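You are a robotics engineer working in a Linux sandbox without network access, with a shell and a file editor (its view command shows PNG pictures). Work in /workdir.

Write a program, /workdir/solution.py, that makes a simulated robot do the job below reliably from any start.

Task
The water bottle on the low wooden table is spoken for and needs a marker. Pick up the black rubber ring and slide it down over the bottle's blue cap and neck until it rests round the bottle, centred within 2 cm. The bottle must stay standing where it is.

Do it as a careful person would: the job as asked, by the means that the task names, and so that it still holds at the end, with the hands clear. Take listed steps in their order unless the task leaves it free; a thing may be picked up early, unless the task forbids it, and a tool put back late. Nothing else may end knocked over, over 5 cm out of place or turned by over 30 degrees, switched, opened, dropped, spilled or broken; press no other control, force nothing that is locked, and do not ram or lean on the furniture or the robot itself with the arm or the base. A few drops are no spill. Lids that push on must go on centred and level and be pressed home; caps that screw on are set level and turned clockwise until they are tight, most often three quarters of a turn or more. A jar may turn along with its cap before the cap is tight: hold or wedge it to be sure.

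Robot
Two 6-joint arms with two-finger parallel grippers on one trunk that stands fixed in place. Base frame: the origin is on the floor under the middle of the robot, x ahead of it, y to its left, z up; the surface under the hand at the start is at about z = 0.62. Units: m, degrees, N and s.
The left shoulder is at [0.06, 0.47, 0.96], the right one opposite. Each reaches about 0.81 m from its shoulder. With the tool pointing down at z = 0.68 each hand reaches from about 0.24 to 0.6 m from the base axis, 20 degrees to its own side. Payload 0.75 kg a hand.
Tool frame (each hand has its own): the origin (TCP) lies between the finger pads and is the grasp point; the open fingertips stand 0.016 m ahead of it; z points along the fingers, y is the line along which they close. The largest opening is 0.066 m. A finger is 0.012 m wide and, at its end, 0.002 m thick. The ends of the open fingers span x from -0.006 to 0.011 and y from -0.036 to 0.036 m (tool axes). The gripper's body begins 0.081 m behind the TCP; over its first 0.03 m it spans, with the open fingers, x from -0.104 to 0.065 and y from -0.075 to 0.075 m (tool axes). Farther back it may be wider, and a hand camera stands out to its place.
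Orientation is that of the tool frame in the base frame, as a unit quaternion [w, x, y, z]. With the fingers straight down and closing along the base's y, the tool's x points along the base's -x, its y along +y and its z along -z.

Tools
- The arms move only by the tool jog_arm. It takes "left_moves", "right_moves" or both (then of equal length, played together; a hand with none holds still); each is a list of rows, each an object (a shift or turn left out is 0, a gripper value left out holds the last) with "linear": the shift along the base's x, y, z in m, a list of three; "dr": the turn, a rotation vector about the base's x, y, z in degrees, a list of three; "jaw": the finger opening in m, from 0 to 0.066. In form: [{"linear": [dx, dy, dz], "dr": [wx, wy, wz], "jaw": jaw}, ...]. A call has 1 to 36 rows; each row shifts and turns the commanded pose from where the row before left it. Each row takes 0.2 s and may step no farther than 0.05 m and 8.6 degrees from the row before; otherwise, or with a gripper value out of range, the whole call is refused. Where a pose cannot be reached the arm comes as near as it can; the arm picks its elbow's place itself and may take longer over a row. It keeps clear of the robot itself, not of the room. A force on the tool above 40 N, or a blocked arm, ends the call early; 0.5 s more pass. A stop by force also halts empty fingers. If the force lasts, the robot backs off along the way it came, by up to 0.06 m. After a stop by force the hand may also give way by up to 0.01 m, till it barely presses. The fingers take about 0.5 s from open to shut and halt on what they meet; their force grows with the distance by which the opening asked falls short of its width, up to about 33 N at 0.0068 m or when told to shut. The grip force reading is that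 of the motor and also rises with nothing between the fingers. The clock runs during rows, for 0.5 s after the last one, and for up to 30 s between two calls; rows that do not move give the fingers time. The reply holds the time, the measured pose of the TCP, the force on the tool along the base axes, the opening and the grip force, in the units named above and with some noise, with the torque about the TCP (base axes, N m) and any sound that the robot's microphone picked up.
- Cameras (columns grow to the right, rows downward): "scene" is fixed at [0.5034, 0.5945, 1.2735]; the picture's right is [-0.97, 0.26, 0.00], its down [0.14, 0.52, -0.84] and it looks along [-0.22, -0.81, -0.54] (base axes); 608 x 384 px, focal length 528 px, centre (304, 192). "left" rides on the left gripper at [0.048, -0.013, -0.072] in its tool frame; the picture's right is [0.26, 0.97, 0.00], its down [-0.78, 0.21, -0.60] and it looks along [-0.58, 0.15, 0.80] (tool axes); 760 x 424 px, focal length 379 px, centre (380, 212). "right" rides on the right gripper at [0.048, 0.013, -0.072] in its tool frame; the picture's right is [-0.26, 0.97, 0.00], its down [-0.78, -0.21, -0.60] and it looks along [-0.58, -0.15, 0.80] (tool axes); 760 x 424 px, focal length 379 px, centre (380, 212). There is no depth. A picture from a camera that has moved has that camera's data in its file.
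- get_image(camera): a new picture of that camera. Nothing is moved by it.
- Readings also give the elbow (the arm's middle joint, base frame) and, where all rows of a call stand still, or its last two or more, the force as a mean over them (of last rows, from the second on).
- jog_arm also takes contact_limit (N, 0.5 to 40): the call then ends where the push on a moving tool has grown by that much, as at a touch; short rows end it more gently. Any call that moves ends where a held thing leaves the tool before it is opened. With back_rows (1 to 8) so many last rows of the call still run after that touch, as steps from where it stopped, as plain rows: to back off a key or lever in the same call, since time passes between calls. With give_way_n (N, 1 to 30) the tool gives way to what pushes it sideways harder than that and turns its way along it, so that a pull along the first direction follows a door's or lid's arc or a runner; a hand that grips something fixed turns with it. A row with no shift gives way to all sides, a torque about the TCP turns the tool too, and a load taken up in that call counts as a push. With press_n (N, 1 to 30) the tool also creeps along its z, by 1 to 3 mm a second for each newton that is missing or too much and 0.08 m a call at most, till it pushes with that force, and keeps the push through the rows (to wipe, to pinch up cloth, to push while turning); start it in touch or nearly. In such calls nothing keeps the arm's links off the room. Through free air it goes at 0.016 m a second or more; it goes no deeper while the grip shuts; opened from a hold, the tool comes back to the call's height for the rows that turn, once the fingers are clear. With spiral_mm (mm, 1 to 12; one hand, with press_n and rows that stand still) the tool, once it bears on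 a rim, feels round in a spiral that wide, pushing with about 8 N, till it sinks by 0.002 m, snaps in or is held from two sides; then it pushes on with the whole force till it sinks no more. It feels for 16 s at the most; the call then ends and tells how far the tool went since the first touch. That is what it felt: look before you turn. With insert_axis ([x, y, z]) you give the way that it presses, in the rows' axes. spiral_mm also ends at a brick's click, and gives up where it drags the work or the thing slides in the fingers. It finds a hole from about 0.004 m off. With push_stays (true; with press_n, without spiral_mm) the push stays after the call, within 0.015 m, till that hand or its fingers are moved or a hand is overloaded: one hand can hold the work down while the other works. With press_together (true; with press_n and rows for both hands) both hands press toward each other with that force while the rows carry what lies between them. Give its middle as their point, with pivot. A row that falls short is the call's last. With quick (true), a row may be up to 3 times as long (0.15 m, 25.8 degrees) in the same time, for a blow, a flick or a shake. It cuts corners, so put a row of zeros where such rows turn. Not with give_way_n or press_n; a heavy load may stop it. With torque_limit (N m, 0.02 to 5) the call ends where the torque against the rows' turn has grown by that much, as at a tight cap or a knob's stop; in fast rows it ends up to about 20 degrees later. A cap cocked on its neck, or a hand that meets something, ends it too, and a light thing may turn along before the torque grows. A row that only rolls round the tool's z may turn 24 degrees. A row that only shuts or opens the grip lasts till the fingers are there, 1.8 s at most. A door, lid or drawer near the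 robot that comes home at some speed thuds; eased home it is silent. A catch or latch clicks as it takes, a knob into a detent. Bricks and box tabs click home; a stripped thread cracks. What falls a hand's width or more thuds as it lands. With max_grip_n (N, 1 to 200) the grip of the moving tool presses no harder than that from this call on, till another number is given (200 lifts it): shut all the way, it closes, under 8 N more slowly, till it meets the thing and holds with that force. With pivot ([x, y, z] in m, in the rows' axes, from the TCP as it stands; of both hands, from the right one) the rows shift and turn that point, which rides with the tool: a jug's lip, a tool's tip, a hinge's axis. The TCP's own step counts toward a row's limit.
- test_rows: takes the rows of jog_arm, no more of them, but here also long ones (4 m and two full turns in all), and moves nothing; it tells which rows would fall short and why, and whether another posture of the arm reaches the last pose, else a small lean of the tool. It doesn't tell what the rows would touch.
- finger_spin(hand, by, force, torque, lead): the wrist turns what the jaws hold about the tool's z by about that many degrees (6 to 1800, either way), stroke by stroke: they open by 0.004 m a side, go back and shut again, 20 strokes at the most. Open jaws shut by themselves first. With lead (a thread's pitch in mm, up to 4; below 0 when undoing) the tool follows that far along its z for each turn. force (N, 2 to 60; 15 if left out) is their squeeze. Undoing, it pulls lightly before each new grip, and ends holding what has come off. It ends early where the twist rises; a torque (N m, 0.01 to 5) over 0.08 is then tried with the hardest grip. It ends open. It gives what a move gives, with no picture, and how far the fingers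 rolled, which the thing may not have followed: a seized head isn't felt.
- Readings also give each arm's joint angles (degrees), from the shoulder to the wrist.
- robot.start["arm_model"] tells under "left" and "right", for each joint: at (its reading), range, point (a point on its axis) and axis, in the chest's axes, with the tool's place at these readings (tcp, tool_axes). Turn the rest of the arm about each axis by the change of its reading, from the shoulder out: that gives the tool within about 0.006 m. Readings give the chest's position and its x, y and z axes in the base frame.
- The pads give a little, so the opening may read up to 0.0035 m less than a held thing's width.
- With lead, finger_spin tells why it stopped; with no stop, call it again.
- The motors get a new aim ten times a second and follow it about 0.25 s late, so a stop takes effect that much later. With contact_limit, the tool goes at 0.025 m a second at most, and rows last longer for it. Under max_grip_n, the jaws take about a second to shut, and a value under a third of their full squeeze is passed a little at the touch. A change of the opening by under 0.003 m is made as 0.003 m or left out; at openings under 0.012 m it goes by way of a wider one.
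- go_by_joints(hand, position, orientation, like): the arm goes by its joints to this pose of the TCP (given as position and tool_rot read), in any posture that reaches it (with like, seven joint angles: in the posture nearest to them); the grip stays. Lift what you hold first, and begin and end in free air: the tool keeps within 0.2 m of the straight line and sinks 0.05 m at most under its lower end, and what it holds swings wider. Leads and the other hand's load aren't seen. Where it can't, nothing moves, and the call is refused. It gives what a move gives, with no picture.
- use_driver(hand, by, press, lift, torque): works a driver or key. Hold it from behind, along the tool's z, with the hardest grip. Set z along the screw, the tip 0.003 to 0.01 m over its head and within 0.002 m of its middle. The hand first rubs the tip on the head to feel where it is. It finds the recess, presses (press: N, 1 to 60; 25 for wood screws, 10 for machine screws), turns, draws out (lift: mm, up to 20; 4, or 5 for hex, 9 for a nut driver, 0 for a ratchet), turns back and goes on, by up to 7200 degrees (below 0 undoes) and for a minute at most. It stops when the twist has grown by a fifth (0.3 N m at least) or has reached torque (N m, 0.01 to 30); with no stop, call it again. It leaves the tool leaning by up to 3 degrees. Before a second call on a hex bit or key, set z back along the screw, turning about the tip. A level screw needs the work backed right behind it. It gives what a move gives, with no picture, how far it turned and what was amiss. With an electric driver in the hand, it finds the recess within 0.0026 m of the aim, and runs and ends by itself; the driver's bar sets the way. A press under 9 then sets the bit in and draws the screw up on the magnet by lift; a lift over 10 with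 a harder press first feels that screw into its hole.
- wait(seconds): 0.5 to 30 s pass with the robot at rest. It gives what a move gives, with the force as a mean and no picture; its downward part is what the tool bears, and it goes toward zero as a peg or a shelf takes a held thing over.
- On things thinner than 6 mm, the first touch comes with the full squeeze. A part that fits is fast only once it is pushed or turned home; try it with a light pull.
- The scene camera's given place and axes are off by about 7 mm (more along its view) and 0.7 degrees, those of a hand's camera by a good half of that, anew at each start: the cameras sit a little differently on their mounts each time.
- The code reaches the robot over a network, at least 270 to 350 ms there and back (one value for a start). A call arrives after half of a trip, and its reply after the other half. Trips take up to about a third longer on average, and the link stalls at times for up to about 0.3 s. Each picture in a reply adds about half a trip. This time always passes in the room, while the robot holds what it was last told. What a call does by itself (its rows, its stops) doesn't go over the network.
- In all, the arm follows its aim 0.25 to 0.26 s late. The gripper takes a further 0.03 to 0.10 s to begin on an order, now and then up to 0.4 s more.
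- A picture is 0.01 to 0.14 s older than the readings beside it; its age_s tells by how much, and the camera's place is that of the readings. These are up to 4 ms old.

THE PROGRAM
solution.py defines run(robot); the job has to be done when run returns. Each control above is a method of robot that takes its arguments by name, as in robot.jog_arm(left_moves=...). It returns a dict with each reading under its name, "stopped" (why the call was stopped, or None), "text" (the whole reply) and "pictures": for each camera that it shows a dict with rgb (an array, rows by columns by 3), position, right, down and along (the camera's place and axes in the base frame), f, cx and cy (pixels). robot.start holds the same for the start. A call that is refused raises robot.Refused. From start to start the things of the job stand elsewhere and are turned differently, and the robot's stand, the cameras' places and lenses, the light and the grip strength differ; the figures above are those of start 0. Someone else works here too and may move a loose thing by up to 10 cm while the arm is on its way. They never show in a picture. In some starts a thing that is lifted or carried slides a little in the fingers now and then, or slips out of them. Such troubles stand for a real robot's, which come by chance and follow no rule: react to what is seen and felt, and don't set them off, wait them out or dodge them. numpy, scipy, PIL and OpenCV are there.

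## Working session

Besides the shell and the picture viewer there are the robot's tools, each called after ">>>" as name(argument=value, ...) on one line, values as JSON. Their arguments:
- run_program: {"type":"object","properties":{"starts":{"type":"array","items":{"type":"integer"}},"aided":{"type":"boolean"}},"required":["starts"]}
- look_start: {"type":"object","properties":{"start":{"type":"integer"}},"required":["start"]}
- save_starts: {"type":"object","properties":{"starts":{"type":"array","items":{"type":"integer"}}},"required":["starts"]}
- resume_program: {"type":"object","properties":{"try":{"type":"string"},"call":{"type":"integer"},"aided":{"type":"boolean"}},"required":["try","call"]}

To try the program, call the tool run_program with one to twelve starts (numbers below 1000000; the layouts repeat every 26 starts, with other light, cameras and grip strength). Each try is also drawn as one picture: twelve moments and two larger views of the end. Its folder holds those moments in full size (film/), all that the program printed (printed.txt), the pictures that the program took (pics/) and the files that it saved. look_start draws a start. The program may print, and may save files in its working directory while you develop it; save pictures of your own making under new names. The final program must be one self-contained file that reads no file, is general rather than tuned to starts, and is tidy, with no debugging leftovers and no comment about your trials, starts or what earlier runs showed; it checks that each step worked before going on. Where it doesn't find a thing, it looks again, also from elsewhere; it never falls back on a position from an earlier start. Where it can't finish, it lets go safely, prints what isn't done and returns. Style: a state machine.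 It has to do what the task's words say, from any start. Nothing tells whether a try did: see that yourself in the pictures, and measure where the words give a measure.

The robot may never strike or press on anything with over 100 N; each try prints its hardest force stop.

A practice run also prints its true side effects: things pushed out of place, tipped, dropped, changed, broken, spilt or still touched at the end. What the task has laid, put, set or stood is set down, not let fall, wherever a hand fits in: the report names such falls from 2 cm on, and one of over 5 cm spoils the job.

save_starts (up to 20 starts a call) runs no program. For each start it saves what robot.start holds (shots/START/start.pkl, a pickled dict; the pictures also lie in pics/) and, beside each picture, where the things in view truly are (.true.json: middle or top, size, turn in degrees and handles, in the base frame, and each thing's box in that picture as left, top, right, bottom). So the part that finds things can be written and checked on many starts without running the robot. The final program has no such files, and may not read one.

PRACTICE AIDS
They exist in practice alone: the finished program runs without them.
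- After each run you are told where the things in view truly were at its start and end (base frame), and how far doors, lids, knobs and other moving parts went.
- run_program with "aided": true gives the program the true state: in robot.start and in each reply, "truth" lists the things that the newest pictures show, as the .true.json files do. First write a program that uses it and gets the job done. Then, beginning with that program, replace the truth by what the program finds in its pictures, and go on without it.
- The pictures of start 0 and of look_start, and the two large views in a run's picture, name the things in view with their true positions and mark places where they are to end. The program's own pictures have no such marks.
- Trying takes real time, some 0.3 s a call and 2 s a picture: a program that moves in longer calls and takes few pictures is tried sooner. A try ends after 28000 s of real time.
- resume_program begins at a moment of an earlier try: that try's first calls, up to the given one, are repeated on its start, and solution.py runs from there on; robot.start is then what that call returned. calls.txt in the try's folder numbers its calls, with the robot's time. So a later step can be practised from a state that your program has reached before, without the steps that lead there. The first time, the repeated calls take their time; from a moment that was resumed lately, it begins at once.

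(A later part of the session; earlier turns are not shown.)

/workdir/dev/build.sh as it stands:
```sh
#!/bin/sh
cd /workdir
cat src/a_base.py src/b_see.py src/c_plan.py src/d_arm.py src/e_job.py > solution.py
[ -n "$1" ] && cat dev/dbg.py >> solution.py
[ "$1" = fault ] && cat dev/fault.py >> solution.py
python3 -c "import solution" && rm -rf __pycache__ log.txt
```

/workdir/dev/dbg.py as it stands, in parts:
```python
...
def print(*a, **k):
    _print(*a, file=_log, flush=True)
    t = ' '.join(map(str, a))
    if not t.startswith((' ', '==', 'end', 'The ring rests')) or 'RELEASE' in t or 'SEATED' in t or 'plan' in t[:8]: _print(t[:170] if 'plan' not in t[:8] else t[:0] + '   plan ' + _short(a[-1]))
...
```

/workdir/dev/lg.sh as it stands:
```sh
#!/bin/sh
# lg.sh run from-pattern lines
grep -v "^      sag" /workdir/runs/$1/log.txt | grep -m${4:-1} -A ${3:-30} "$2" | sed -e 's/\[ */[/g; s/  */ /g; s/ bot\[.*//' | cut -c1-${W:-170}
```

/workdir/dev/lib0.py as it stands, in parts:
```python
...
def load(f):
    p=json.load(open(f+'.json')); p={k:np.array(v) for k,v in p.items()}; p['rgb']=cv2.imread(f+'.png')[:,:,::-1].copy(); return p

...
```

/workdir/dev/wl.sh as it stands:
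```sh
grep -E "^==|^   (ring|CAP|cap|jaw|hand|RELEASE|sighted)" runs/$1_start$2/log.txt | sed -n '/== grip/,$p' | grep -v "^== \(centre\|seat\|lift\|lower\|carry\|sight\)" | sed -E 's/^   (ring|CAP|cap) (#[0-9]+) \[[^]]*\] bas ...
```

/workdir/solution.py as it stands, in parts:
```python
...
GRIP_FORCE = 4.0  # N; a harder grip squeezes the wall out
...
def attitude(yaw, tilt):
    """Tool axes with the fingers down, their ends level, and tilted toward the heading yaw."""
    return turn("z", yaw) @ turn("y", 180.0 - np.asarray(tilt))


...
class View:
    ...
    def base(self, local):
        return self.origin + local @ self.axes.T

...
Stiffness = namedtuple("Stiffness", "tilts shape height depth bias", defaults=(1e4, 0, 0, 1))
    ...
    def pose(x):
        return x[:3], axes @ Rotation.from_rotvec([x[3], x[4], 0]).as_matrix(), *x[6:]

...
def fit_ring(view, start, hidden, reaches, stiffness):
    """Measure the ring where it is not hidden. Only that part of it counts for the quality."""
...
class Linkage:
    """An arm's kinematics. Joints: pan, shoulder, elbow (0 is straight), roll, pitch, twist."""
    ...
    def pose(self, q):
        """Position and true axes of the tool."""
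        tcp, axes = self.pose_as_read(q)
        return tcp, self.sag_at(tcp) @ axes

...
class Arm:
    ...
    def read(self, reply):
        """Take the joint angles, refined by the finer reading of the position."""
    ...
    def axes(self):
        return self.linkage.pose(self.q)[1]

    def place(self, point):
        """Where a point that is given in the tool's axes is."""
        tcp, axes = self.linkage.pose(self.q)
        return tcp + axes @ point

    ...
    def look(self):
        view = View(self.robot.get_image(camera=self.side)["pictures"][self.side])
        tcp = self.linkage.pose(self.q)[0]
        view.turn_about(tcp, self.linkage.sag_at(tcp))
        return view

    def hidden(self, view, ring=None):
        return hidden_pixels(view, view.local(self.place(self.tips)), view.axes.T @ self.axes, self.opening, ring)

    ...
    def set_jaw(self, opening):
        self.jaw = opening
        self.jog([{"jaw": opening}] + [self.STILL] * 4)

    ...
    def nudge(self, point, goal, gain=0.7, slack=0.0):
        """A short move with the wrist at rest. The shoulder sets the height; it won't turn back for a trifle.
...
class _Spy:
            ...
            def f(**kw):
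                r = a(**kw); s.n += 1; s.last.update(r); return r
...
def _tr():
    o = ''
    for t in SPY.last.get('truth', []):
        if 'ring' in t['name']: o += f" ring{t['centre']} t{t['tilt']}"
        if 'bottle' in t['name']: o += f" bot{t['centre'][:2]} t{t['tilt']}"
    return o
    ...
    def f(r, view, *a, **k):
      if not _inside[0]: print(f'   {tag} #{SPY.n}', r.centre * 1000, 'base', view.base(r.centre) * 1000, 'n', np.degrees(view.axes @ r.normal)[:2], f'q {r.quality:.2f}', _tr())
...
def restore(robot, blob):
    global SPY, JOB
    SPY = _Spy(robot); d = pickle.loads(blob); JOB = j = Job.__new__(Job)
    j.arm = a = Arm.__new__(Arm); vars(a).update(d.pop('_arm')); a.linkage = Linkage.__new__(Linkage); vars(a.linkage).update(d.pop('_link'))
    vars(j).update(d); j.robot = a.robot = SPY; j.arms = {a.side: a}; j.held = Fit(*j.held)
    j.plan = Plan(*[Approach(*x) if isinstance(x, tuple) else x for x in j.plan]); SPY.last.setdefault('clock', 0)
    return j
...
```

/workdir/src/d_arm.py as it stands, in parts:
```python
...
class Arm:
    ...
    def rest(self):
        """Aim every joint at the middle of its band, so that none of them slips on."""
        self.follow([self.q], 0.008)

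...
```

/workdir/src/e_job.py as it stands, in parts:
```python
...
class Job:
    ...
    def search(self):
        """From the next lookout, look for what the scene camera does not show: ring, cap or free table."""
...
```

View /workdir/dev/m.png

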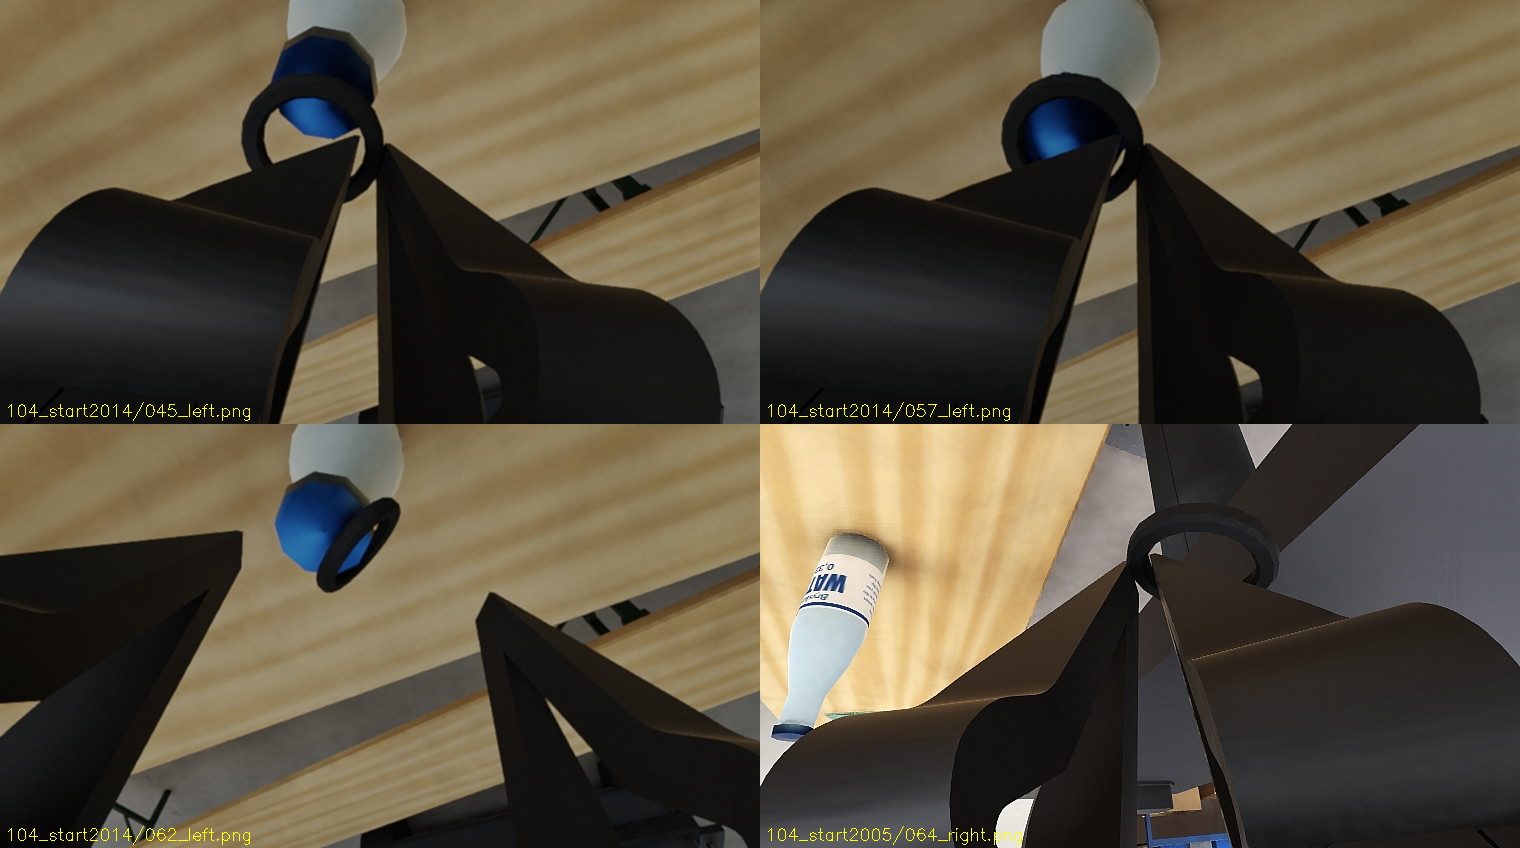

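```bash
cd /workdir && for s in runs/103_* runs/104_*; do echo -n "$s: "; grep -E "RELEASE|SEATED|^== release|jaw \(0.016" $s/log.txt | sed -E 's/ bot\[[^]]*\]//; s/ t=[0-9.]+//; s/  +/ /g' | tr '\n' ' '; grep plan $s/printed.txt | tail -1; done; cat dev/rel.py | head -60; ls runs/104_start2014
```

```text
runs/103_start2002:  RELEASE miss [ 0.43 -0.27 2.21] checks 5 # 231 == release #231 ring[0.513, 0.015, 0.851] t1 t0  jaw (0.016,) 0.0163 0.1 ring[0.513, 0.015, 0.849] t1 t0  SEATED [-0.95 0.23 -0.07] q 0.78 ring[0.513, 0.015, 0.849] t1 t0    plan left c5.9 yaw -27 tilt 22.5 spot None
runs/103_start2003:  RELEASE miss [ 0.18 -0.01 2.78] checks 2 # 64 == release #64 ring[0.524, 0.057, 0.852] t1 t0  jaw (0.016,) 0.0155 0.2 ring[0.524, 0.057, 0.849] t1 t0  SEATED [-0.39 -0.34 0.55] q 0.82 ring[0.524, 0.057, 0.849] t1 t0    plan left c7.0 yaw -45 tilt 25.0 spot None
runs/104_start2004:  RELEASE miss [-0.05 0.27 3.1 ] checks 2 # 87 == release #87 ring[0.361, -0.1, 0.852] t1 t0  jaw (0.016,) 0.0162 0.0 ring[0.361, -0.1, 0.849] t0 t0  SEATED [ 0.26 0.02 -0.35] q 0.68 ring[0.361, -0.1, 0.849] t0 t0    plan left c4.2 yaw 46 tilt -27.5 spot None
runs/104_start2005:    plan right c7.5 yaw 125 tilt 20.0 spot [0.31 0.05 0.62]
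runs/104_start2006:  RELEASE miss [ 0.15 -0.33 2.68] checks 3 # 83 == release #83 ring[0.282, 0.175, 0.851] t2 t0  jaw (0.016,) 0.0162 0.0 ring[0.282, 0.175, 0.849] t2 t0  SEATED [-0.75 0.1 -0.64] q 0.64 ring[0.282, 0.175, 0.849] t2 t0    plan left c0.0 yaw -101 tilt -20.0 spot None
runs/104_start2007:  RELEASE miss [-0.16 -0.01 2.19] checks 2 # 103 == release #103 ring[0.462, 0.117, 0.85] t1 t0  jaw (0.016,) 0.0162 0.0 ring[0.462, 0.117, 0.849] t1 t0  SEATED [-0.27 0.27 -0.02] q 0.60 ring[0.462, 0.117, 0.849] t1 t0    plan left c0.3 yaw -35 tilt -7.5 spot None
runs/104_start2008:  RELEASE miss [-0.25 -0.18 3.54] checks 4 # 77 == release #77 ring[0.397, 0.176, 0.852] t3 t0  jaw (0.016,) 0.0164 0.1 ring[0.396, 0.176, 0.848] t7 t0  SEATED [ 0.72 -0.85 0.72] q 0.78 ring[0.396, 0.176, 0.848] t7 t0    plan left c0.0 yaw 22 tilt -10.0 spot None
runs/104_start2009:  RELEASE miss [-0.05 -0.07 2.88] checks 2 # 57 == release #57 ring[0.319, 0.191, 0.851] t2 t0  jaw (0.016,) 0.0163 0.0 ring[0.318, 0.191, 0.849] t4 t0  SEATED [-0.06 -1.26 -0.83] q 0.89 ring[0.318, 0.191, 0.849] t4 t0    plan left c1.6 yaw -36 tilt 15.0 spot None
runs/104_start2010:  RELEASE miss [ 0.02 -0.23 2.62] checks 2 # 94 == release #94 ring[0.273, 0.249, 0.852] t2 t0  jaw (0.016,) 0.0168 0.0 ring[0.273, 0.249, 0.849] t1 t0  SEATED [-0.41 -0.28 -0.52] q 0.91 ring[0.273, 0.249, 0.849] t1 t0    plan left c0.1 yaw -60 tilt 2.5 spot None
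runs/104_start2011:  RELEASE miss [0.24 0.01 3.89] checks 2 # 42 == release #42 ring[0.4, 0.184, 0.853] t2 t0  jaw (0.016,) 0.0158 0.1 ring[0.401, 0.184, 0.849] t2 t0  SEATED [-0.73 0.29 0.53] q 0.93 ring[0.401, 0.184, 0.849] t2 t0    plan left c0.3 yaw -29 tilt 5.0 spot None
runs/104_start2012:  RELEASE miss [-0.18 -0.05 2.82] checks 2 # 85 == release #85 ring[0.497, 0.064, 0.85] t4 t0  jaw (0.016,) 0.016 0.0 ring[0.498, 0.063, 0.848] t10 t0  SEATED [-1. 1.18 0.57] q 0.84 ring[0.498, 0.063, 0.848] t10 t0    plan right c12.9 yaw -76 tilt -37.5 spot None
runs/104_start2013:  RELEASE miss [-0.27 0.12 2.82] checks 2 # 94 == release #94 ring[0.42, 0.41, 0.851] t178 t0  jaw (0.016,) 0.0164 0.0 ring[0.42, 0.409, 0.849] t177 t0  SEATED [ 0.15 -0.64 0.19] q 0.66 ring[0.42, 0.409, 0.849] t177 t0    plan left c0.0 yaw -37 tilt -12.5 spot None
runs/104_start2014:  RELEASE miss [ 0.11 -0.01 2.7 ] checks 1 # 47 == release #47 ring[0.325, 0.181, 0.851] t2 t0  jaw (0.016,) 0.0168 0.1 ring[0.332, 0.185, 0.845] t41 t0  SEATED [-5.53 10.96 10.48] q 0.51 ring[0.335, 0.186, 0.84] t65 t0    plan left c0.0 yaw -19 tilt -2.5 spot None
runs/104_start2015:  RELEASE miss [-0.19 0.38 3.26] checks 3 # 114 == release #114 ring[0.333, -0.001, 0.852] t2 t0  jaw (0.016,) 0.0166 0.1 ring[0.334, 0.002, 0.848] t25 t0  SEATED [-3.19 1.38 0.57] q 0.52 ring[0.334, 0.002, 0.848] t25 t0    plan right c0.0 yaw 39 tilt 0.0 spot None
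import sys,glob,base64,subprocess
subprocess.run('sh dev/build.sh dev; rm -f log.txt',shell=True)
blobs={f:base64.b64encode(open(f,'rb').read()).decode() for f in sys.argv[2:]}
open('solution.py','a').write(f'''
import base64
BLOBS={blobs!r}
def run(robot):
    def dist(b):
        d=pickle.loads(base64.b64decode(b)); s=d['_arm']['side']; L=Linkage.__new__(Linkage); vars(L).update(d['_link'])
        return np.linalg.norm(L.pose(d['_arm']['q'])[0]-robot.start[s+'_position'])
    k=min(BLOBS,key=lambda k:dist(BLOBS[k])); j=restore(robot,base64.b64decode(BLOBS[k])); a=j.arm
    def say(t):
        v=a.look(); f=fit_ring(v,last[0],j.closing_line(v),(8,4,2),Stiffness(tilts=2,shape=(1,300),depth=3000)); last[0]=f
        _print(t,f'op {{a.opening*1000:.1f}} sq {{a.squeeze}} hand',(a.place(j.held_at)-seat)@H*1000,'ring',(v.base(f.centre)-seat)@H*1000,f'sh {{f.shape[0]:.3f}} q {{f.quality:.2f}}',_tr()[:32])
    last=[j.held]; H=attitude(j.plan.put.yaw,0)*[1,1,-1]
    def jaw(mm): a.set_jaw(mm/1000); say('')
    def down(d):
        z=a.place(j.held_at)[2]-d
        for _ in range(4):
            if a.place(j.held_at)[2]>z+0.0005: a.nudge(j.held_at,np.append(seat[:2],z),gain=0)
    def step(): a.set_jaw(max(a.jaw,a.opening)+JAW_STEP)
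    seat=j.seat.copy(); j.held=None
'''+''.join('    '+l+'\n' for l in open(sys.argv[1]).read().split('\n'))+'''
    a.set_jaw(JAW_OPEN); a.look(); _print('END',_tr())
''')
calls.txt
film
film.png
log.txt
pics
printed.txt
solution.py
state_47.pkl
```

```bash
cd /workdir && cp -r src dev/src_ctx10 && cat > dev/rel2.py <<'E'
import sys,glob,base64,subprocess
subprocess.run('sh dev/build.sh dev; rm -f log.txt',shell=True)
blobs={f:base64.b64encode(open(f,'rb').read()).decode() for f in sys.argv[2:]}
open('solution.py','a').write(f'''
import base64
BLOBS={blobs!r}
def run(robot):
    global GRIP_FORCE
    def dist(b):
        d=pickle.loads(base64.b64decode(b)); s=d['_arm']['side']; L=Linkage.__new__(Linkage); vars(L).update(d['_link'])
        return np.linalg.norm(L.pose(d['_arm']['q'])[0]-robot.start[s+'_position'])
    k=min(BLOBS,key=lambda k:dist(BLOBS[k])); j=restore(robot,base64.b64decode(BLOBS[k])); a=j.arm
    def say(t=''):
        v=a.look(); f=fit_ring(v,last[0],a.hidden(v),(8,4,2),Stiffness(tilts=2,depth=1000)); last[0]=f
        _print(t,f'op {{a.opening*1000:.1f}} F {{SPY.last[a.side+"_grasp_force"]}} hand',(a.place(j.held_at)-seat)@H*1000,'ring',(v.base(f.centre)-seat)@H*1000,'n',np.degrees(v.axes@f.normal@H)[:2],f'q {{f.quality:.2f}}',_tr()[:32])
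    last=[j.held]; H=attitude(j.plan.put.yaw,0)*[1,1,-1]
    def jaw(mm): a.set_jaw(mm/1000); say('')
    def down(d):
        z=a.place(j.held_at)[2]-d
        for _ in range(4):
            if a.place(j.held_at)[2]>z+0.0005: a.nudge(j.held_at,np.append(seat[:2],z),gain=0)
    seat=j.seat.copy()
'''+''.join('    '+l+'\n' for l in open(sys.argv[1]).read().split('\n'))+'''
    _print('END',_tr())
''')
E
cat > dev/v1.txt <<'E'
jaw(16)
E
python3 dev/rel2.py dev/v1.txt runs/104_*/state_*.pkl && python3 -c "import solution" && echo ok
```

```text
ok
```

>>> resume_program(try="104_start2014", call=47, aided=true)

```text
start 2014: the program ran to its end; ended at 76 s after 2 calls; force stops 0; side effects: sealring is still touched; picture: runs/105_start2014/film.png
truly, at the start (base frame, m): rubber sealing ring middle [0.4, 0.089, 0.623], turned 18.0 degrees; water bottle middle [0.324, 0.18, 0.733], turned 28.0 degrees; copper washer middle [0.462, -0.2, 0.622], turned 90.0 degrees
truly, at the end (base frame, m): rubber sealing ring middle [0.332, 0.185, 0.845], turned -19.0 degrees; water bottle middle [0.324, 0.18, 0.733], turned 28.0 degrees
 op 16.8 F 0.1 hand [-0.01  0.14  2.79] ring [0.78 1.76 2.78] n [-5.81  9.13] q 0.28  ring[0.332, 0.185, 0.845] t40 b
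END  ring[0.332, 0.185, 0.845] t40 bot[0.324, 0.18] t0
```

>>> resume_program(try="104_start2015", call=114, aided=true)

```text
start 2015: the program ran to its end; ended at 169 s after 2 calls; force stops 0; side effects: none; picture: runs/106_start2015/film.png
truly, at the start (base frame, m): rubber sealing ring middle [0.466, -0.159, 0.623], turned 102.0 degrees; water bottle middle [0.332, -0.001, 0.733], turned 84.0 degrees; copper washer middle [0.235, -0.236, 0.622], turned 45.0 degrees
truly, at the end (base frame, m): rubber sealing ring middle [0.334, 0.002, 0.848], turned 83.0 degrees; water bottle middle [0.332, -0.001, 0.733], turned 84.0 degrees; copper washer middle [0.235, -0.236, 0.622], turned 45.0 degrees
 op 16.6 F 0.1 hand [-0.42  0.71  2.89] ring [-0.34  1.22  2.66] n [10.53 -8.88] q 0.24  ring[0.334, 0.002, 0.848] t25 b
END  ring[0.334, 0.002, 0.848] t25 bot[0.332, -0.001] t0
```

```bash
cd /workdir && cat > dev/v1.txt <<'E'
say('start')
GRIP_FORCE=1.0
a.set_jaw(0.0); say('1N')
jaw(16)
E
python3 dev/rel2.py dev/v1.txt runs/104_*/state_*.pkl && python3 -c "import solution" && echo ok
```

```text
ok
```

>>> resume_program(try="104_start2014", call=47, aided=true)

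```text
start 2014: the program ran to its end; ended at 79 s after 5 calls; force stops 0; side effects: none; picture: runs/107_start2014/film.png
truly, at the start (base frame, m): rubber sealing ring middle [0.4, 0.089, 0.623], turned 18.0 degrees; water bottle middle [0.324, 0.18, 0.733], turned 28.0 degrees; copper washer middle [0.462, -0.2, 0.622], turned 90.0 degrees
truly, at the end (base frame, m): rubber sealing ring middle [0.332, 0.186, 0.844], turned -19.0 degrees; water bottle middle [0.324, 0.18, 0.733], turned 28.0 degrees
start op 6.6 F 5.6 hand [-0.08  0.07  2.7 ] ring [-0.17  0.11  2.78] n [-1.01  0.06] q 0.69  ring[0.325, 0.181, 0.851] t2 bo
1N op 6.6 F 4.5 hand [0.07 0.2  2.6 ] ring [-0.18  0.1   2.76] n [-0.71  0.48] q 0.69  ring[0.325, 0.181, 0.851] t2 bo
 op 15.6 F 0.0 hand [0.07 0.2  2.6 ] ring [0.64 2.16 2.82] n [-4.79  4.7 ] q 0.27  ring[0.333, 0.186, 0.845] t39 b
END  ring[0.333, 0.186, 0.845] t39 bot[0.324, 0.18] t0
```

>>> resume_program(try="104_start2015", call=114, aided=true)

```text
start 2015: the program ran to its end; ended at 173 s after 5 calls; force stops 0; side effects: none; picture: runs/108_start2015/film.png
truly, at the start (base frame, m): rubber sealing ring middle [0.466, -0.159, 0.623], turned 102.0 degrees; water bottle middle [0.332, -0.001, 0.733], turned 84.0 degrees; copper washer middle [0.235, -0.236, 0.622], turned 45.0 degrees
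truly, at the end (base frame, m): rubber sealing ring middle [0.332, 0.001, 0.848], turned 88.0 degrees; water bottle middle [0.332, -0.001, 0.733], turned 84.0 degrees; copper washer middle [0.235, -0.236, 0.622], turned 45.0 degrees
start op 6.5 F 5.0 hand [-0.14  0.4   3.26] ring [-0.31  0.56  3.15] n [ 6.56 -1.73] q 0.44  ring[0.333, -0.001, 0.852] t2 b
1N op 6.5 F 3.2 hand [-0.35  0.5   3.08] ring [-0.33  0.89  3.09] n [ 5.74 -2.35] q 0.48  ring[0.332, -0.001, 0.852] t2 b
 op 16.6 F 0.0 hand [-0.56 -0.2   3.14] ring [-0.83  2.18 -0.53] n [-6.46 14.42] q 0.53  ring[0.332, 0.001, 0.848] t18 b
END  ring[0.332, 0.001, 0.848] t18 bot[0.332, -0.001] t0
```

```bash
cd /workdir && cat > dev/v1.txt <<'E'
say('start')
down(0.0017); a.rest(); say('down')
jaw(16)
E
python3 dev/rel2.py dev/v1.txt runs/104_*/state_*.pkl && python3 -c "import solution" && echo ok
```

```text
ok
```

>>> resume_program(try="104_start2014", call=47, aided=true)

```text
start 2014: the program ran to its end; ended at 80 s after 6 calls; force stops 0; side effects: none; picture: runs/109_start2014/film.png
truly, at the start (base frame, m): rubber sealing ring middle [0.4, 0.089, 0.623], turned 18.0 degrees; water bottle middle [0.324, 0.18, 0.733], turned 28.0 degrees; copper washer middle [0.462, -0.2, 0.622], turned 90.0 degrees
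truly, at the end (base frame, m): rubber sealing ring middle [0.325, 0.181, 0.848], turned -5.0 degrees; water bottle middle [0.324, 0.18, 0.733], turned 28.0 degrees
start op 6.6 F 5.6 hand [-0.08  0.07  2.7 ] ring [-0.17  0.11  2.78] n [-1.01  0.06] q 0.69  ring[0.325, 0.181, 0.851] t2 bo
down op 6.6 F 5.7 hand [0.41 0.24 1.4 ] ring [0.21 0.06 1.4 ] n [-2.04  0.14] q 0.80  ring[0.325, 0.181, 0.85] t2 bot
 op 16.8 F 0.0 hand [0.41 0.24 1.4 ] ring [0.35 0.77 0.27] n [ 1.56 14.23] q 0.72  ring[0.325, 0.181, 0.848] t12 b
END  ring[0.325, 0.181, 0.848] t12 bot[0.324, 0.18] t0
```

>>> resume_program(try="104_start2015", call=114, aided=true)

```text
start 2015: the program ran to its end; ended at 173 s after 6 calls; force stops 0; side effects: none; picture: runs/110_start2015/film.png
truly, at the start (base frame, m): rubber sealing ring middle [0.466, -0.159, 0.623], turned 102.0 degrees; water bottle middle [0.332, -0.001, 0.733], turned 84.0 degrees; copper washer middle [0.235, -0.236, 0.622], turned 45.0 degrees
truly, at the end (base frame, m): rubber sealing ring middle [0.332, 0.0, 0.848], turned 89.0 degrees; water bottle middle [0.332, -0.001, 0.733], turned 84.0 degrees; copper washer middle [0.235, -0.236, 0.622], turned 45.0 degrees
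start op 6.5 F 5.0 hand [-0.14  0.4   3.26] ring [-0.31  0.56  3.15] n [ 6.56 -1.73] q 0.44  ring[0.333, -0.001, 0.852] t2 b
down op 6.5 F 5.3 hand [-0.29  0.59  0.86] ring [-0.75  0.55  0.35] n [ 4.83 -3.66] q 0.53  ring[0.332, -0.001, 0.85] t2 bo
 op 16.6 F 0.1 hand [-0.77  0.91  0.59] ring [-0.87  1.78 -1.03] n [-5.1  12.24] q 0.58  ring[0.332, 0.0, 0.848] t15 bot
END  ring[0.332, 0.0, 0.848] t15 bot[0.332, -0.001] t0
```

```bash
cd /workdir && ls shots | tr '\n' ' '; cat shots/12/pics/*scene.true.json | head -40; grep -l SEATED runs/*/log.txt | wc -l; grep -h SEATED runs/09[0-9]*/log.txt | head -5; grep -n "def _sr" runs/090_*/solution.py | head -2;  grep -n "def _sr" runs/070_*/solution.py | head -2
```

```text
0 1 10 1000 1001 1002 1003 1004 1005 1006 1007 1008 1009 1010 1011 1012 1013 1014 1015 1016 1017 1018 1019 1020 1021 1022 1023 1024 1025 1026 1027 1028 1029 1030 1031 1032 1033 1034 1035 1036 1037 1038 1039 1040 1041 1042 1043 1044 1045 1046 1047 1048 1049 1050 1051 1052 1053 1054 1055 1056 1057 1058 1059 11 12 13 14 15 16 17 18 19 2 20 21 22 23 24 25 3 4 5 6 7 75 8 9 {"time_s": 0.0, "things": [{"name": "rubber sealing ring", "centre": [0.4, 0.089, 0.623], "size": [0.036, 0.036, 0.005], "yaw": 18.0, "tilt": 0, "foot_top_z": [0.62, 0.625], "box": [234, 330, 256, 350]}, {"name": "water bottle", "centre": [0.324, 0.18, 0.733], "size": [0.06, 0.057, 0.227], "yaw": 28.0, "tilt": 0, "foot_top_z": [0.62, 0.847], "box": [299, 242, 339, 358]}, {"name": "copper washer", "centre": [0.462, -0.2, 0.622], "size": [0.032, 0.032, 0.003], "yaw": 90.0, "tilt": 0, "foot_top_z": [0.62, 0.623], "box": [104, 264, 122, 277]}]}131
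1290:def _sr(r, view, seat, *a): print('   SEATED', (view.base(r.centre) - seat) * 1000, 'in tool', (view.base(r.centre) - seat) @ JOB.arm.axes * 1000, 'normal', np.degrees(view.axes @ r.normal @ attitude(JOB.plan.put.yaw, 0))[:2], f'q {r.quality:.2f}', _tr())
1290:def _sr(r, view, seat, *a): print('   SEATED', (view.base(r.centre) - seat) * 1000, 'in tool', (view.base(r.centre) - seat) @ JOB.arm.axes * 1000, 'normal', np.degrees(view.axes @ r.normal @ attitude(JOB.plan.put.yaw, 0))[:2], f'q {r.quality:.2f}', _tr())
```

```bash
cd /workdir && cat > dev/tyaw.py <<'E'
import glob,re,json,sys,numpy as np
sys.path.insert(0,'dev')
import matplotlib
E
python3 -c "import matplotlib" 2>&1 | tail -1
cat > dev/tyaw.py <<'E'
import glob,re,json,sys,numpy as np,cv2
yaw={}
for s in range(26):
    for f in glob.glob(f'shots/{s}/pics/*.true.json'):
        for t in json.load(open(f))['things']:
            if 'bottle' in t['name']: yaw[s]=t['yaw']
out=[]
for f in sorted(glob.glob('runs/*/log.txt')):
    s=int(f.split('start')[1].split('/')[0])
    for l in open(f):
        if 'SEATED' in l:
            m=re.search(r'ring\[([^]]*)\] t(\d+) bot\[([^]]*)\] t(\d+)',l)
            if not m: continue
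            r=np.array(eval(m[1])); b=np.array(eval(m[3])); t=int(m[2]); t=min(t,180-t)
            if r[2]<0.8: continue
            d=(r[:2]-b)*1000; a=np.radians(yaw[s%26]); R=np.array([[np.cos(a),np.sin(a)],[-np.sin(a),np.cos(a)]])
            out.append((f.split('/')[1],yaw[s%26],t,*(R@d)))
for lo,hi in ((0,3),(4,7),(8,12),(13,19),(20,90)):
    v=np.array([o[3:] for o in out if lo<=o[2]<=hi]); print(lo,hi,len(v),v.mean(0).round(2),v.std(0).round(2))
for o in sorted(out,key=lambda o:-o[2])[:40]: print(o[0],o[1],o[2],np.round(o[3:],1),round(np.degrees(np.arctan2(o[4],o[3]))))
E
python3 dev/tyaw.py
```

```text
ModuleNotFoundError: No module named 'matplotlib'
0 3 29 [-0.    0.11] [0.59 0.6 ]
4 7 19 [-0.2  -0.14] [0.82 0.95]
8 12 22 [0.18 0.48] [1.34 1.38]
13 19 16 [ 0.02 -0.52] [1.73 1.71]
20 90 20 [2.39 0.08] [5.62 3.91]
057_start2002 -29.0 80 [16.6 -1.1] -4
100_start2002 -29.0 65 [8.6 9.3] 47
104_start2014 28.0 65 [12.5  0.1] 1
031_start20 108.0 64 [9.1 8.6] 43
029_start3 46.0 43 [-6.4 -2. ] -163
057_start2006 70.0 43 [-6.2 -3.3] -152
101_start2002 -29.0 32 [1.2 4.1] 74
030_start14 123.0 28 [1.3 3.9] 71
058_start2019 61.0 27 [1.7 3.2] 63
101_start2003 72.0 27 [ 1.2 -3.8] -72
040_start26 -29.0 25 [ 1.9 -3.5] -61
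040_start28 115.0 25 [-4.  -1.5] -160
104_start2015 84.0 25 [ 3.2 -1.7] -28
031_start22 8.0 22 [4.4 2.4] 29
032_start14 123.0 22 [ 1.4 -3.3] -67
030_start12 28.0 21 [ 0.8 -2.7] -73
039_start57 171.0 21 [-1.3 -4.3] -108
057_start2011 -10.0 21 [ 1.5 -2.8] -62
058_start2017 -33.0 21 [-2.5 -1.6] -147
040_start109 171.0 20 [2.8 1.5] 27
032_start12 28.0 18 [-0.9 -1.8] -118
058_start2022 108.0 18 [-0.9 -2.9] -108
031_start17 61.0 17 [1.3 1.8] 56
031_start18 25.0 17 [ 1.4 -1.8] -52
039_start98 108.0 17 [-0.3  2.2] 99
040_start83 171.0 17 [ 1.3 -1.8] -54
045_start71 -100.0 17 [-1.8 -1.3] -143
057_start2009 -60.0 16 [ 1.2 -1.9] -57
031_start21 -148.0 15 [-2.4 -2. ] -140
045_start75 91.0 15 [-1.1 -3. ] -109
031_start24 -16.0 14 [1.9 0.6] 16
058_start2014 28.0 14 [2.7 0.8] 17
058_start2027 45.0 14 [0.7 2.1] 72
031_start25 45.0 13 [2.1 0.7] 18
045_start63 156.0 13 [-1.8 -0.8] -156
045_start65 84.0 13 [-3.1  0.7] 168
032_start1 72.0 12 [1.3 2.5] 63
039_start135 171.0 12 [ 0.3 -2. ] -81
039_start72 108.0 12 [ 0.6 -1.3] -63
029_start8 -76.0 11 [ 2.9 -0.7] -14
```

```bash
cd /workdir && cat runs/104_start2012/printed.txt; W=200 sh dev/lg.sh 104_start2012 "== close_in" 45; echo; cat runs/104_start2013/printed.txt;  W=200 sh dev/lg.sh 104_start2013 "== grip" 16
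```

```text
   plan right c12.9 yaw -78 tilt -37.5 spot None
Setback: the ring is not in the fingers.
   plan right c12.9 yaw -76 tilt -37.5 spot None
   RELEASE miss [-0.18 -0.05  2.82] checks 2 # 85
   SEATED [-1.    1.18  0.57] q 0.84  ring[0.498, 0.063, 0.848] t10 bot[0.498, 0.064] t0
== close_in #10 t=24.3 ring[0.446, -0.115, 0.623] t0
 jaw (0.03,) 0.0293 0.0 ring[0.446, -0.115, 0.623] t0
 step [-17.93 23.81 -32.95]
 mv #12 r n6 to [421.18 -122. 645.18] err [-0.44 -0.44 1.05] dq [-0.1 -0.16 0.24 0.27 0.17 -0.36] load [-0.32 0.27 -1.83 0.16 1.44 -0.48] F [-11.2, -7.6, 9.7] e2.33 op 29.3
 ring #13 [17.03 -23.88 125.56] base [434.35 -110.87 615.62] n [0.12 -0.06] q 1.01 ring[0.446, -0.115, 0.623] t0
 step [0.8 6.97 -14.16]
 mv #14 r n3 to [420.48 -115.5 631.79] err [-1.4 -0.43 0.81] dq [0.02 -0.13 -0.02 -0.76 0.41 0.63] load [-0.34 0.4 -1.81 0.87 1.13 -1.25] F [-10.6, -7.5, 9.5] e1.83 op 29.3
 ring #15 [15.7 -17.33 112.27] base [434.77 -111.47 615.39] n [-0.02 -0.02] q 1.01 ring[0.446, -0.115, 0.623] t0
 step [1.41 2.23 -6.49]
 mv #16 r n1 to [419.11 -115.03 625.09] err [-1.18 -0.39 -0.23] dq [0.03 -0.1 0.35 0.29 -0.15 -0.5 ] load [-0.37 0.49 -2.16 0.57 1.28 -0.75] F [-11.8, -6.4, 10.4] e1.53 op 29.3
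 ring #17 [15.91 -16.73 104.44] base [435.17 -111.18 615.71] n [0.01 -0.02] q 1.00 ring[0.446, -0.115, 0.623] t0
 step [2.92 3.26 -2.41]
 mv #18 r n1 to [422.99 -112.66 623.03] err [2.24 0.33 0.36] dq [-0.14 0.13 -0.36 0.1 0.1 0.1 ] load [-0.24 0.36 -1.8 0.47 1.18 -0.85] F [-13.1, -8.8, 12.6] e1.32 op 28.9
 ring #19 [12.14 -14.38 103.86] base [435.19 -111.22 615.81] n [0.12 -0.11] q 1.00 ring[0.446, -0.115, 0.623] t0
== grip #19 t=37.6 ring[0.446, -0.115, 0.623] t0
 jaw (0.0,) 0.0207 2.3 ring[0.446, -0.115, 0.623] t0
 ring #21 [12.62 -13.98 103.72] base [435.24 -111.46 615.75] n [-0.38 0.05] q 1.01 ring[0.446, -0.115, 0.623] t0
== lift #21 t=45.1 ring[0.446, -0.115, 0.623] t0
 mv #23 r n8 to [426.32 -135.86 678.01] err [1.47 0.43 -0.65] dq [-0. 0.22 -0.42 -0.24 0.01 0.05] load [-0.3 0.14 -1.36 1.02 1.06 -0.9 ] F [12.7, 8.1, -13.4] e2.47 op 0.0
 mv #24 r n13 to [425.68 -135.2 901.19] err [0.98 1.14 1.23] dq [0.07 0.43 -1.04 -0.47 0.92 0.7 ] load [-0.38 -0.28 -0.31 1.49 0.14 -1.6 ] F [-2.0, 0.1, -8.1] e2.45 op 0.0
 ring #25 [12.62 -13.98 103.72] base [438.43 -134.21 893.91] n [0.1 0.1] q 0.00 ring[0.446, -0.115, 0.623] t0
 ring #25 [12.62 -13.98 103.72] base [438.43 -134.21 893.91] n [0.1 0.1] q 0.00 ring[0.446, -0.115, 0.623] t0
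 ring #25 [12.62 -13.98 103.72] base [438.43 -134.21 893.91] n [-4.18 19.22] q 0.00 ring[0.446, -0.115, 0.623] t0
 ring #25 [12.62 -13.98 103.72] base [438.43 -134.21 893.91] n [4.33 -19.04] q 0.00 ring[0.446, -0.115, 0.623] t0
 ring #25 [12.62 -13.98 103.72] base [438.43 -134.21 893.91] n [-8.82 39.6 ] q 0.00 ring[0.446, -0.115, 0.623] t0
 ring #25 [12.62 -13.98 103.72] base [438.43 -134.21 893.91] n [8.78 -39.49] q 0.00 ring[0.446, -0.115, 0.623] t0
Setback: the ring is not in the fingers.
== recover #25 t=52.9 ring[0.446, -0.115, 0.623] t0
== survey #25 t=52.9 ring[0.446, -0.115, 0.623] t0
== choose #26 t=52.9 ring[0.446, -0.115, 0.623] t0
 plan [434.16 -109.05 621.95] [487.73 65.13 845. ] Plan(cost=np.float64(12.918164954254955), side='right', pick=Approach(cost=np.float64(7.246725226838697), yaw=np.float64(-76.02934870932506), tilt=np
== approach #26 t=52.9 ring[0.446, -0.115, 0.623] t0
 jaw (0.05,) 0.0499 0.1 ring[0.446, -0.115, 0.623] t0
 mv #28 r n2 to [425.61 -136.82 899.91] err [-0.08 -0.28 -0.07] dq [-0. -0.08 0.13 -0.03 -0.13 0.48] load [-0.38 -0.06 -0.42 1.51 0.26 -2.08] F [-14.8, -6.1, -0.5] e2.44 op 49.9
 mv #30 r n7 to [427.06 -136.57 800.85] err [1.33 -0.08 0.42] dq [-0.09 -0.06 0.09 0.32 -0.3 -0.74] load [-0.28 0.01 -0.55 1.19 0.57 -1.33] F [4.5, 1.7, 5.7] e2.61 op 49.9
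 mv #32 r n8 to [422.24 -137.75 676.88] err [-3.48 -1.18 -1.75] dq [0.17 -0.26 1.06 0.62 -0.78 -0.41] load [-0.47 0.26 -1.61 0.57 1.35 -0.92] F [-10.2, -6.1, 8.4] e2.48 op 49.9
 ring #34 [20.44 -38.83 157.98] base [433.18 -112.26 614.8 ] n [0.11 0.04] q 0.99 ring[0.446, -0.115, 0.623] t0
 offset [-15.4 6.01 -0.8 ]
== close_in #34 t=65.5 ring[0.446, -0.115, 0.623] t0
 jaw (0.03,) 0.0308 0.0 ring[0.446, -0.115, 0.623] t0
 step [-0.32 14.92 -33.02]
 mv #36 r n5 to [421.02 -124.45 643.4 ] err [-1.39 -1.99 -0.47] dq [-0.14 -0.07 0.3 -0.18 0.16 0.35] load [-0.38 0.27 -1.71 0.94 1.25 -1.1 ] F [-10.3, -8.1, 9.1] e2.26 op 30.8
 ring #37 [17.04 -25.46 123.81] base [434.29 -111.81 615.56] n [-0.23 0.01] q 1.00 ring[0.446, -0.115, 0.623] t0
 step [0.87 8.57 -13.11]
 mv #38 r n3 to [421.08 -115.25 630.59] err [-0.69 0.63 0.38] dq [0.01 -0.03 0.18 0.59 0.06 -0.3 ] load [-0.39 0.29 -1.89 0.35 1.19 -0.61] F [-9.9, -6.0, 9.5] e1.66 op 30.8
 ring #39 [14.94 -16.35 111.16] base [434.78 -111.53 615.74] n [0.07 0.32] q 1.00 ring[0.446, -0.115, 0.623] t0

   plan left c0.4 yaw -45 tilt 7.5 spot None
Setback: the left arm was stopped: stopped in row 19 (left hand): the held thing left the tool; the commanded pose is now the measured one.
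Setback: the ring is not in the fingers.
   plan left c0.0 yaw -37 tilt -12.5 spot None
   RELEASE miss [-0.27  0.12  2.82] checks 2 # 94
   SEATED [ 0.15 -0.64  0.19] q 0.66  ring[0.42, 0.409, 0.849] t177 bot[0.42, 0.41] t0
== grip #22 t=40.6 ring[0.346, 0.005, 0.623] t0
 jaw (0.0,) 0.0064 4.4 ring[0.349, 0.005, 0.623] t0
 ring #24 [-13.06 -16.6 99.56] base [353.43 10.55 618.6 ] n [0.94 -0.48] q 0.88 ring[0.349, 0.005, 0.623] t0
== lift #24 t=45.1 ring[0.349, 0.005, 0.623] t0
 mv #26 l n8 to [344.56 35.85 673.62] err [-1.43 -1.04 -2.65] dq [-0.27 0.43 -0.29 0.31 -0.02 -0.05] load [0.04 -1.13 -1.08 -0.58 0.85 0.26] F [12.3, -17.0, -12.1] e1.87 op 6.4
 mv #27 l n13 to [344.58 37.98 899.92] err [-1.23 1.17 -0.09] dq [0.12 -0.17 0.28 -0.44 0.13 -0.06] load [-0.09 -0.96 -1.35 -0.05 0.72 0.24] F [-0.5, 1.2, -9.1] e1.59 op 6.5
 ring #28 [-13.11 -16.64 99.87] base [334.98 27.66 899.54] n [1.19 -0.3 ] q 1.01 ring[0.331, 0.024, 0.904] t1
== carry #28 t=52.5 ring[0.331, 0.024, 0.904] t1
Setback: the left arm was stopped: stopped in row 19 (left hand): the held thing left the tool; the commanded pose is now the measured one.
== recover #30 t=58.6 ring[0.469, 0.296, 0.623] t180
 ring #31 [-13.11 -16.64 99.87] base [410.03 397.55 909.25] n [-0.48 0.41] q 0.00 ring[0.469, 0.296, 0.623] t180
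 ring #31 [-13.11 -16.64 99.87] base [410.03 397.55 909.25] n [-0.48 0.41] q 0.00 ring[0.469, 0.296, 0.623] t180
 ring #31 [-13.11 -16.64 99.87] base [410.03 397.55 909.25] n [-19.68 4.16] q 0.00 ring[0.469, 0.296, 0.623] t180
 ring #31 [-13.11 -16.64 99.87] base [410.03 397.55 909.25] n [18.79 -3.35] q 0.00 ring[0.469, 0.296, 0.623] t180
 ring #31 [-13.11 -16.64 99.87] base [410.03 397.55 909.25] n [-40.08 8.13] q 0.00 ring[0.469, 0.296, 0.623] t180
 ring #31 [-13.11 -16.64 99.87] base [410.03 397.55 909.25] n [39.44 -7.4 ] q 0.00 ring[0.469, 0.296, 0.623] t180
Setback: the ring is not in the fingers.
```

```bash
cd /workdir && grep -l "left the tool" runs/*/printed.txt | tr '\n' ' '; ls -d runs/*start2013; cat runs/102_start2013/printed.txt; ls runs | wc -l
```

```text
runs/027_start2/printed.txt runs/027_start3/printed.txt runs/027_start4/printed.txt runs/030_start3/printed.txt runs/031_start24/printed.txt runs/039_start109/printed.txt runs/039_start83/printed.txt runs/040_start109/printed.txt runs/040_start28/printed.txt runs/045_start66/printed.txt runs/100_start2004/printed.txt runs/104_start2013/printed.txt runs/048_start2013
runs/057_start2013
runs/102_start2013
runs/104_start2013
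Traceback (most recent call last):
  File "solution.py", line 1270, in <module>
    _wrap(Job, 'sight', lambda r, s: print('   sighted', s.seat * 1000))
    ~~~~~^^^^^^^^^^^^^^^^^^^^^^^^^^^^^^^^^^^^^^^^^^^^^^^^^^^^^^^^^^^^^^^
  File "solution.py", line 1237, in _wrap
    f = getattr(cls, name) if cls else globals()[name]
        ~~~~~~~^^^^^^^^^^^
AttributeError: type object 'Job' has no attribute 'sight'
268
```

```bash
cd /workdir && cat runs/048_start2013/printed.txt | head; W=200 sh dev/lg.sh 057_start2013 "== grip" 40 | grep -v "^ mv"; cat runs/104_start2013/calls.txt | sed -n 22,34p; cat runs/100_start2004/printed.txt
```

```text
The ring rests on the cap, 1 mm off the bottle's axis and 1 degrees off level. Its hole is narrower than the cap, so it has not gone down the neck.
== grip #19 t=33.8 ring[0.346, 0.005, 0.623] t0
 jaw (0.0265,) 0.0253 2.6 ring[0.346, 0.005, 0.623] t0
 ring #21 [1.01 -15.14 102.46] base [350.49 9.82 617.59] n [0. 0.] sh 0.285 sl -0.5 q 0.94 ring[0.346, 0.005, 0.623] t0
== lift #21 t=36.6 ring[0.346, 0.005, 0.623] t0
 ring #25 [0.99 -15.03 102.46] base [338.63 31.09 897.31] n [-0.16 -0.18] sh 0.285 sl -0.6 q 0.94 ring[0.335, 0.028, 0.903] t0
== carry #25 t=44.0 ring[0.335, 0.028, 0.903] t0
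 ring #28 [0.99 -15.05 102.46] base [408.95 411.63 909.24] n [-1.69 -0.03] sh 0.285 sl -0.6 q 0.90 ring[0.408, 0.411, 0.913] t1
 CAP #28 [1.76 -54.04 159.1 ] base [421.77 410.93 841.69] n [0.09 -0.22] sh 0.253 sl 14.5 q 0.53 ring[0.408, 0.411, 0.913] t1
== lower #28 t=50.2 ring[0.408, 0.411, 0.913] t1
 ring #31 [0.98 -15.05 102.46] base [433.83 401.9 887.58] n [0.05 -0.13] sh 0.285 sl -0.5 q 0.88 ring[0.432, 0.401, 0.891] t0
 CAP #31 [12.42 -54.53 127.89] base [421.76 410.66 841.6 ] n [0.07 -0.34] sh 0.248 sl 14.2 q 0.62 ring[0.432, 0.401, 0.891] t0
 ring #33 [0.99 -15.05 102.46] base [439.78 402.97 868.57] n [-0.51 0.13] sh 0.285 sl -0.5 q 0.89 ring[0.439, 0.402, 0.872] t0
 CAP #33 [10.86 -45.8 108.63] base [421.2 410.13 842.41] n [0.04 0.14] sh 0.223 sl 12.8 q 0.47 ring[0.439, 0.402, 0.872] t0
== sight #33 t=57.4 ring[0.439, 0.402, 0.872] t0
 ring #35 [0.99 -15.04 102.46] base [393.66 412.13 859.6 ] n [-0.68 0.14] sh 0.285 sl -0.5 q 0.93 ring[0.392, 0.411, 0.863] t0
 CAP #35 [-1.91 -6.89 132.44] base [420.61 411.26 843.88] n [-0. 0.] sh 0.238 sl 13.7 q 0.47 ring[0.392, 0.411, 0.863] t0
 ring #38 [0.99 -15.02 102.46] base [427.97 407.77 858.82] n [-0.15 0.01] sh 0.284 sl -0.6 q 0.84 ring[0.427, 0.407, 0.862] t0
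 CAP #38 [4.98 -30.57 109.8 ] base [421.52 410.58 842.64] n [0. 0.] sh 0.251 sl 14.4 q 0.58 ring[0.427, 0.407, 0.862] t0
 sighted [421.34 410.72 847.19]
== centre #38 t=64.9 ring[0.427, 0.407, 0.862] t0
== seat_ring #44 t=73.1 ring[0.421, 0.409, 0.854] t2
 cap #47 [1.94 -17.9 105.43] base [421.12 410.96 842.88] n [-0. 0.] sh 0.251 sl 14.4 q 0.20 ring[0.42, 0.409, 0.85] t2
FAULT pop
22 40.9 s get_image
23 45.1 s jog_arm
24 45.4 s get_image
25 45.9 s get_image
26 48.9 s jog_arm
27 52.5 s jog_arm
28 52.8 s get_image
29 53.4 s get_image
30 58.6 s jog_arm
31 58.9 s get_image
32 59.5 s get_image
33 62.4 s jog_arm
34 65.8 s jog_arm
   plan left c3.8 yaw 61 tilt -30.0 spot None
Setback: the left arm was stopped: stopped in row 6 (left hand): the held thing left the tool; the commanded pose is now the measured one.
end 52 83.8  ring[0.355, -0.089, 0.841] t66 bot[0.361, -0.1] t0
```

```bash
cd /workdir && for r in 030_start3 031_start24 039_start109 039_start83 040_start109 040_start28 045_start66 100_start2004; do echo "#### $r"; grep -B12 -m1 "left the tool" runs/$r/log.txt | grep -E "^==|Setback|ring #" | sed -e 's/\[ */[/g; s/  */ /g; s/ bot\[.*//' | cut -c1-170 | tail -5; done
```

```text
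#### 030_start3
 ring #26 [-0.2 -18.65 91.43] base [254.8 -247.42 621.83] n [0.07 -0.04] sh 0.229 q 0.86 ring[0.256, -0.238, 0.623] t0
 ring #26 [-0.15 -18.1 89.06] base [255.46 -248.86 623.67] n [-0.13 0.14] sh 0.269 q 0.83 ring[0.256, -0.238, 0.623] t0
 ring #26 [-0.19 -18.54 90.89] base [254.95 -247.75 622.24] n [0.08 -0.02] sh 0.239 q 0.89 ring[0.256, -0.238, 0.623] t0
== lift #26 t=42.4 ring[0.256, -0.238, 0.623] t0
Setback in lift: the right arm was stopped: stopped in row 4 (right hand): the held thing left the tool; the commanded pose is now the measured one
#### 031_start24
 ring #18 [-2.41 -10.39 95.11] base [360.31 -74.1 626.01] n [-0.11 -0.04] sh 0.000 q 0.95 ring[0.36, -0.075, 0.623] t0
 ring #20 [-2.32 -10.55 95.11] base [360.42 -74.05 625.85] n [-0. -0.07] sh 0.000 q 0.94 ring[0.36, -0.075, 0.623] t0
 ring #22 [-2.38 -10.56 95.11] base [360.45 -74. 625.86] n [-0.01 -0.08] sh 0.000 q 0.97 ring[0.36, -0.075, 0.623] t0
== grip #22 t=30.6 ring[0.36, -0.075, 0.623] t0
Setback: the right arm was stopped: stopped in row 3 (right hand): the held thing left the tool; the commanded pose is now the measured one.
#### 039_start109
 ring #22 [-0.53 -14. 104.15] base [382.58 -131.51 615.24] n [0.07 -0.12] sh 0.000 sl 0.0 q 1.00 ring[0.381, -0.137, 0.623] t0
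== grip #22 t=31.3 ring[0.381, -0.137, 0.623] t0
 ring #24 [-0.41 -13.97 104.45] base [387.16 -132.84 615.28] n [-0.02 -0.02] sh 0.231 sl -0.5 q 0.91 ring[0.385, -0.138, 0.623] t0
== lift #24 t=34.0 ring[0.385, -0.138, 0.623] t0
Setback: the right arm was stopped: stopped in row 5 (right hand): the held thing left the tool; the commanded pose is now the measured one.
#### 039_start83
 ring #27 [-5.1 -11.38 88.58] base [374.57 -131.29 628.33] n [-0.03 -0.02] sh 0.000 sl 0.0 q 0.94 ring[0.381, -0.137, 0.623] t0
== grip #27 t=58.5 ring[0.381, -0.137, 0.623] t0
 ring #29 [-5.23 -11.39 87.9 ] base [373.86 -130.7 628.32] n [0.01 0.05] sh 0.247 sl -1.2 q 0.79 ring[0.38, -0.136, 0.623] t0
== lift #29 t=61.2 ring[0.38, -0.136, 0.623] t0
Setback: the right arm was stopped: stopped in row 3 (right hand): the held thing left the tool; the commanded pose is now the measured one.
#### 040_start109
 ring #20 [-0.44 -13.49 104.4 ] base [382.79 -131.48 615.41] n [0.09 0.04] sh 0.000 sl 0.0 q 1.00 ring[0.381, -0.137, 0.623] t0
 ring #22 [-0.52 -13.58 104.32] base [382.91 -131.17 615.21] n [-0.13 0.06] sh 0.000 sl 0.0 q 1.00 ring[0.381, -0.137, 0.623] t0
 ring #24 [-0.57 -13.65 104.16] base [382.83 -131.2 615.26] n [0.15 0.02] sh 0.000 sl 0.0 q 1.00 ring[0.381, -0.137, 0.623] t0
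== grip #24 t=35.0 ring[0.381, -0.137, 0.623] t0
Setback: the right arm was stopped: stopped in row 3 (right hand): the held thing left the tool; the commanded pose is now the measured one.
#### 040_start28
== seat_ring #95 t=134.9 ring[0.362, -0.101, 0.854] t2
Setback: the left arm was stopped: stopped in row 4 (left hand): the held thing left the tool; the commanded pose is now the measured one.
#### 045_start66
 ring #18 [1.81 -17.25 92.19] base [312.28 -17.15 622.81] n [-0.03 0.05] sh 0.000 sl -0.0 q 0.93 ring[0.307, -0.035, 0.623] t0
 ring #20 [1.57 -18.03 91.44] base [312.27 -17.14 622.64] n [0.03 0. ] sh 0.000 sl -0.0 q 0.88 ring[0.307, -0.035, 0.623] t0
 ring #22 [1.61 -18.13 91.22] base [312.4 -16.94 622.63] n [-0.03 -0.02] sh 0.000 sl -0.0 q 0.88 ring[0.307, -0.035, 0.623] t0
== grip #22 t=34.7 ring[0.307, -0.035, 0.623] t0
Setback: the left arm was stopped: stopped in row 2 (left hand): the held thing left the tool; the commanded pose is now the measured one.
#### 100_start2004
== seat_ring #48 t=78.5 ring[0.361, -0.101, 0.856] t9
== lift_off #51 t=80.9 ring[0.36, -0.099, 0.849] t17
Setback: the left arm was stopped: stopped in row 6 (left hand): the held thing left the tool; the commanded pose is now the measured one.
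```

```bash
cd /workdir && cat > solution.py <<'E'
def run(robot):
    def tr(r): return [(t['centre'],t['tilt']) for t in r.get('truth',[]) if 'ring' in t['name']]
    for i in range(10):
        r=robot.jog_arm(left_moves=[{"linear":[0.0025,0.0123,0]}]*3,max_grip_n=4)
        print(i,r['clock'],r['left_position'],r['left_opening'],r['left_grasp_force'],r['stopped'],tr(r))
E
```

```text
(no output)
```

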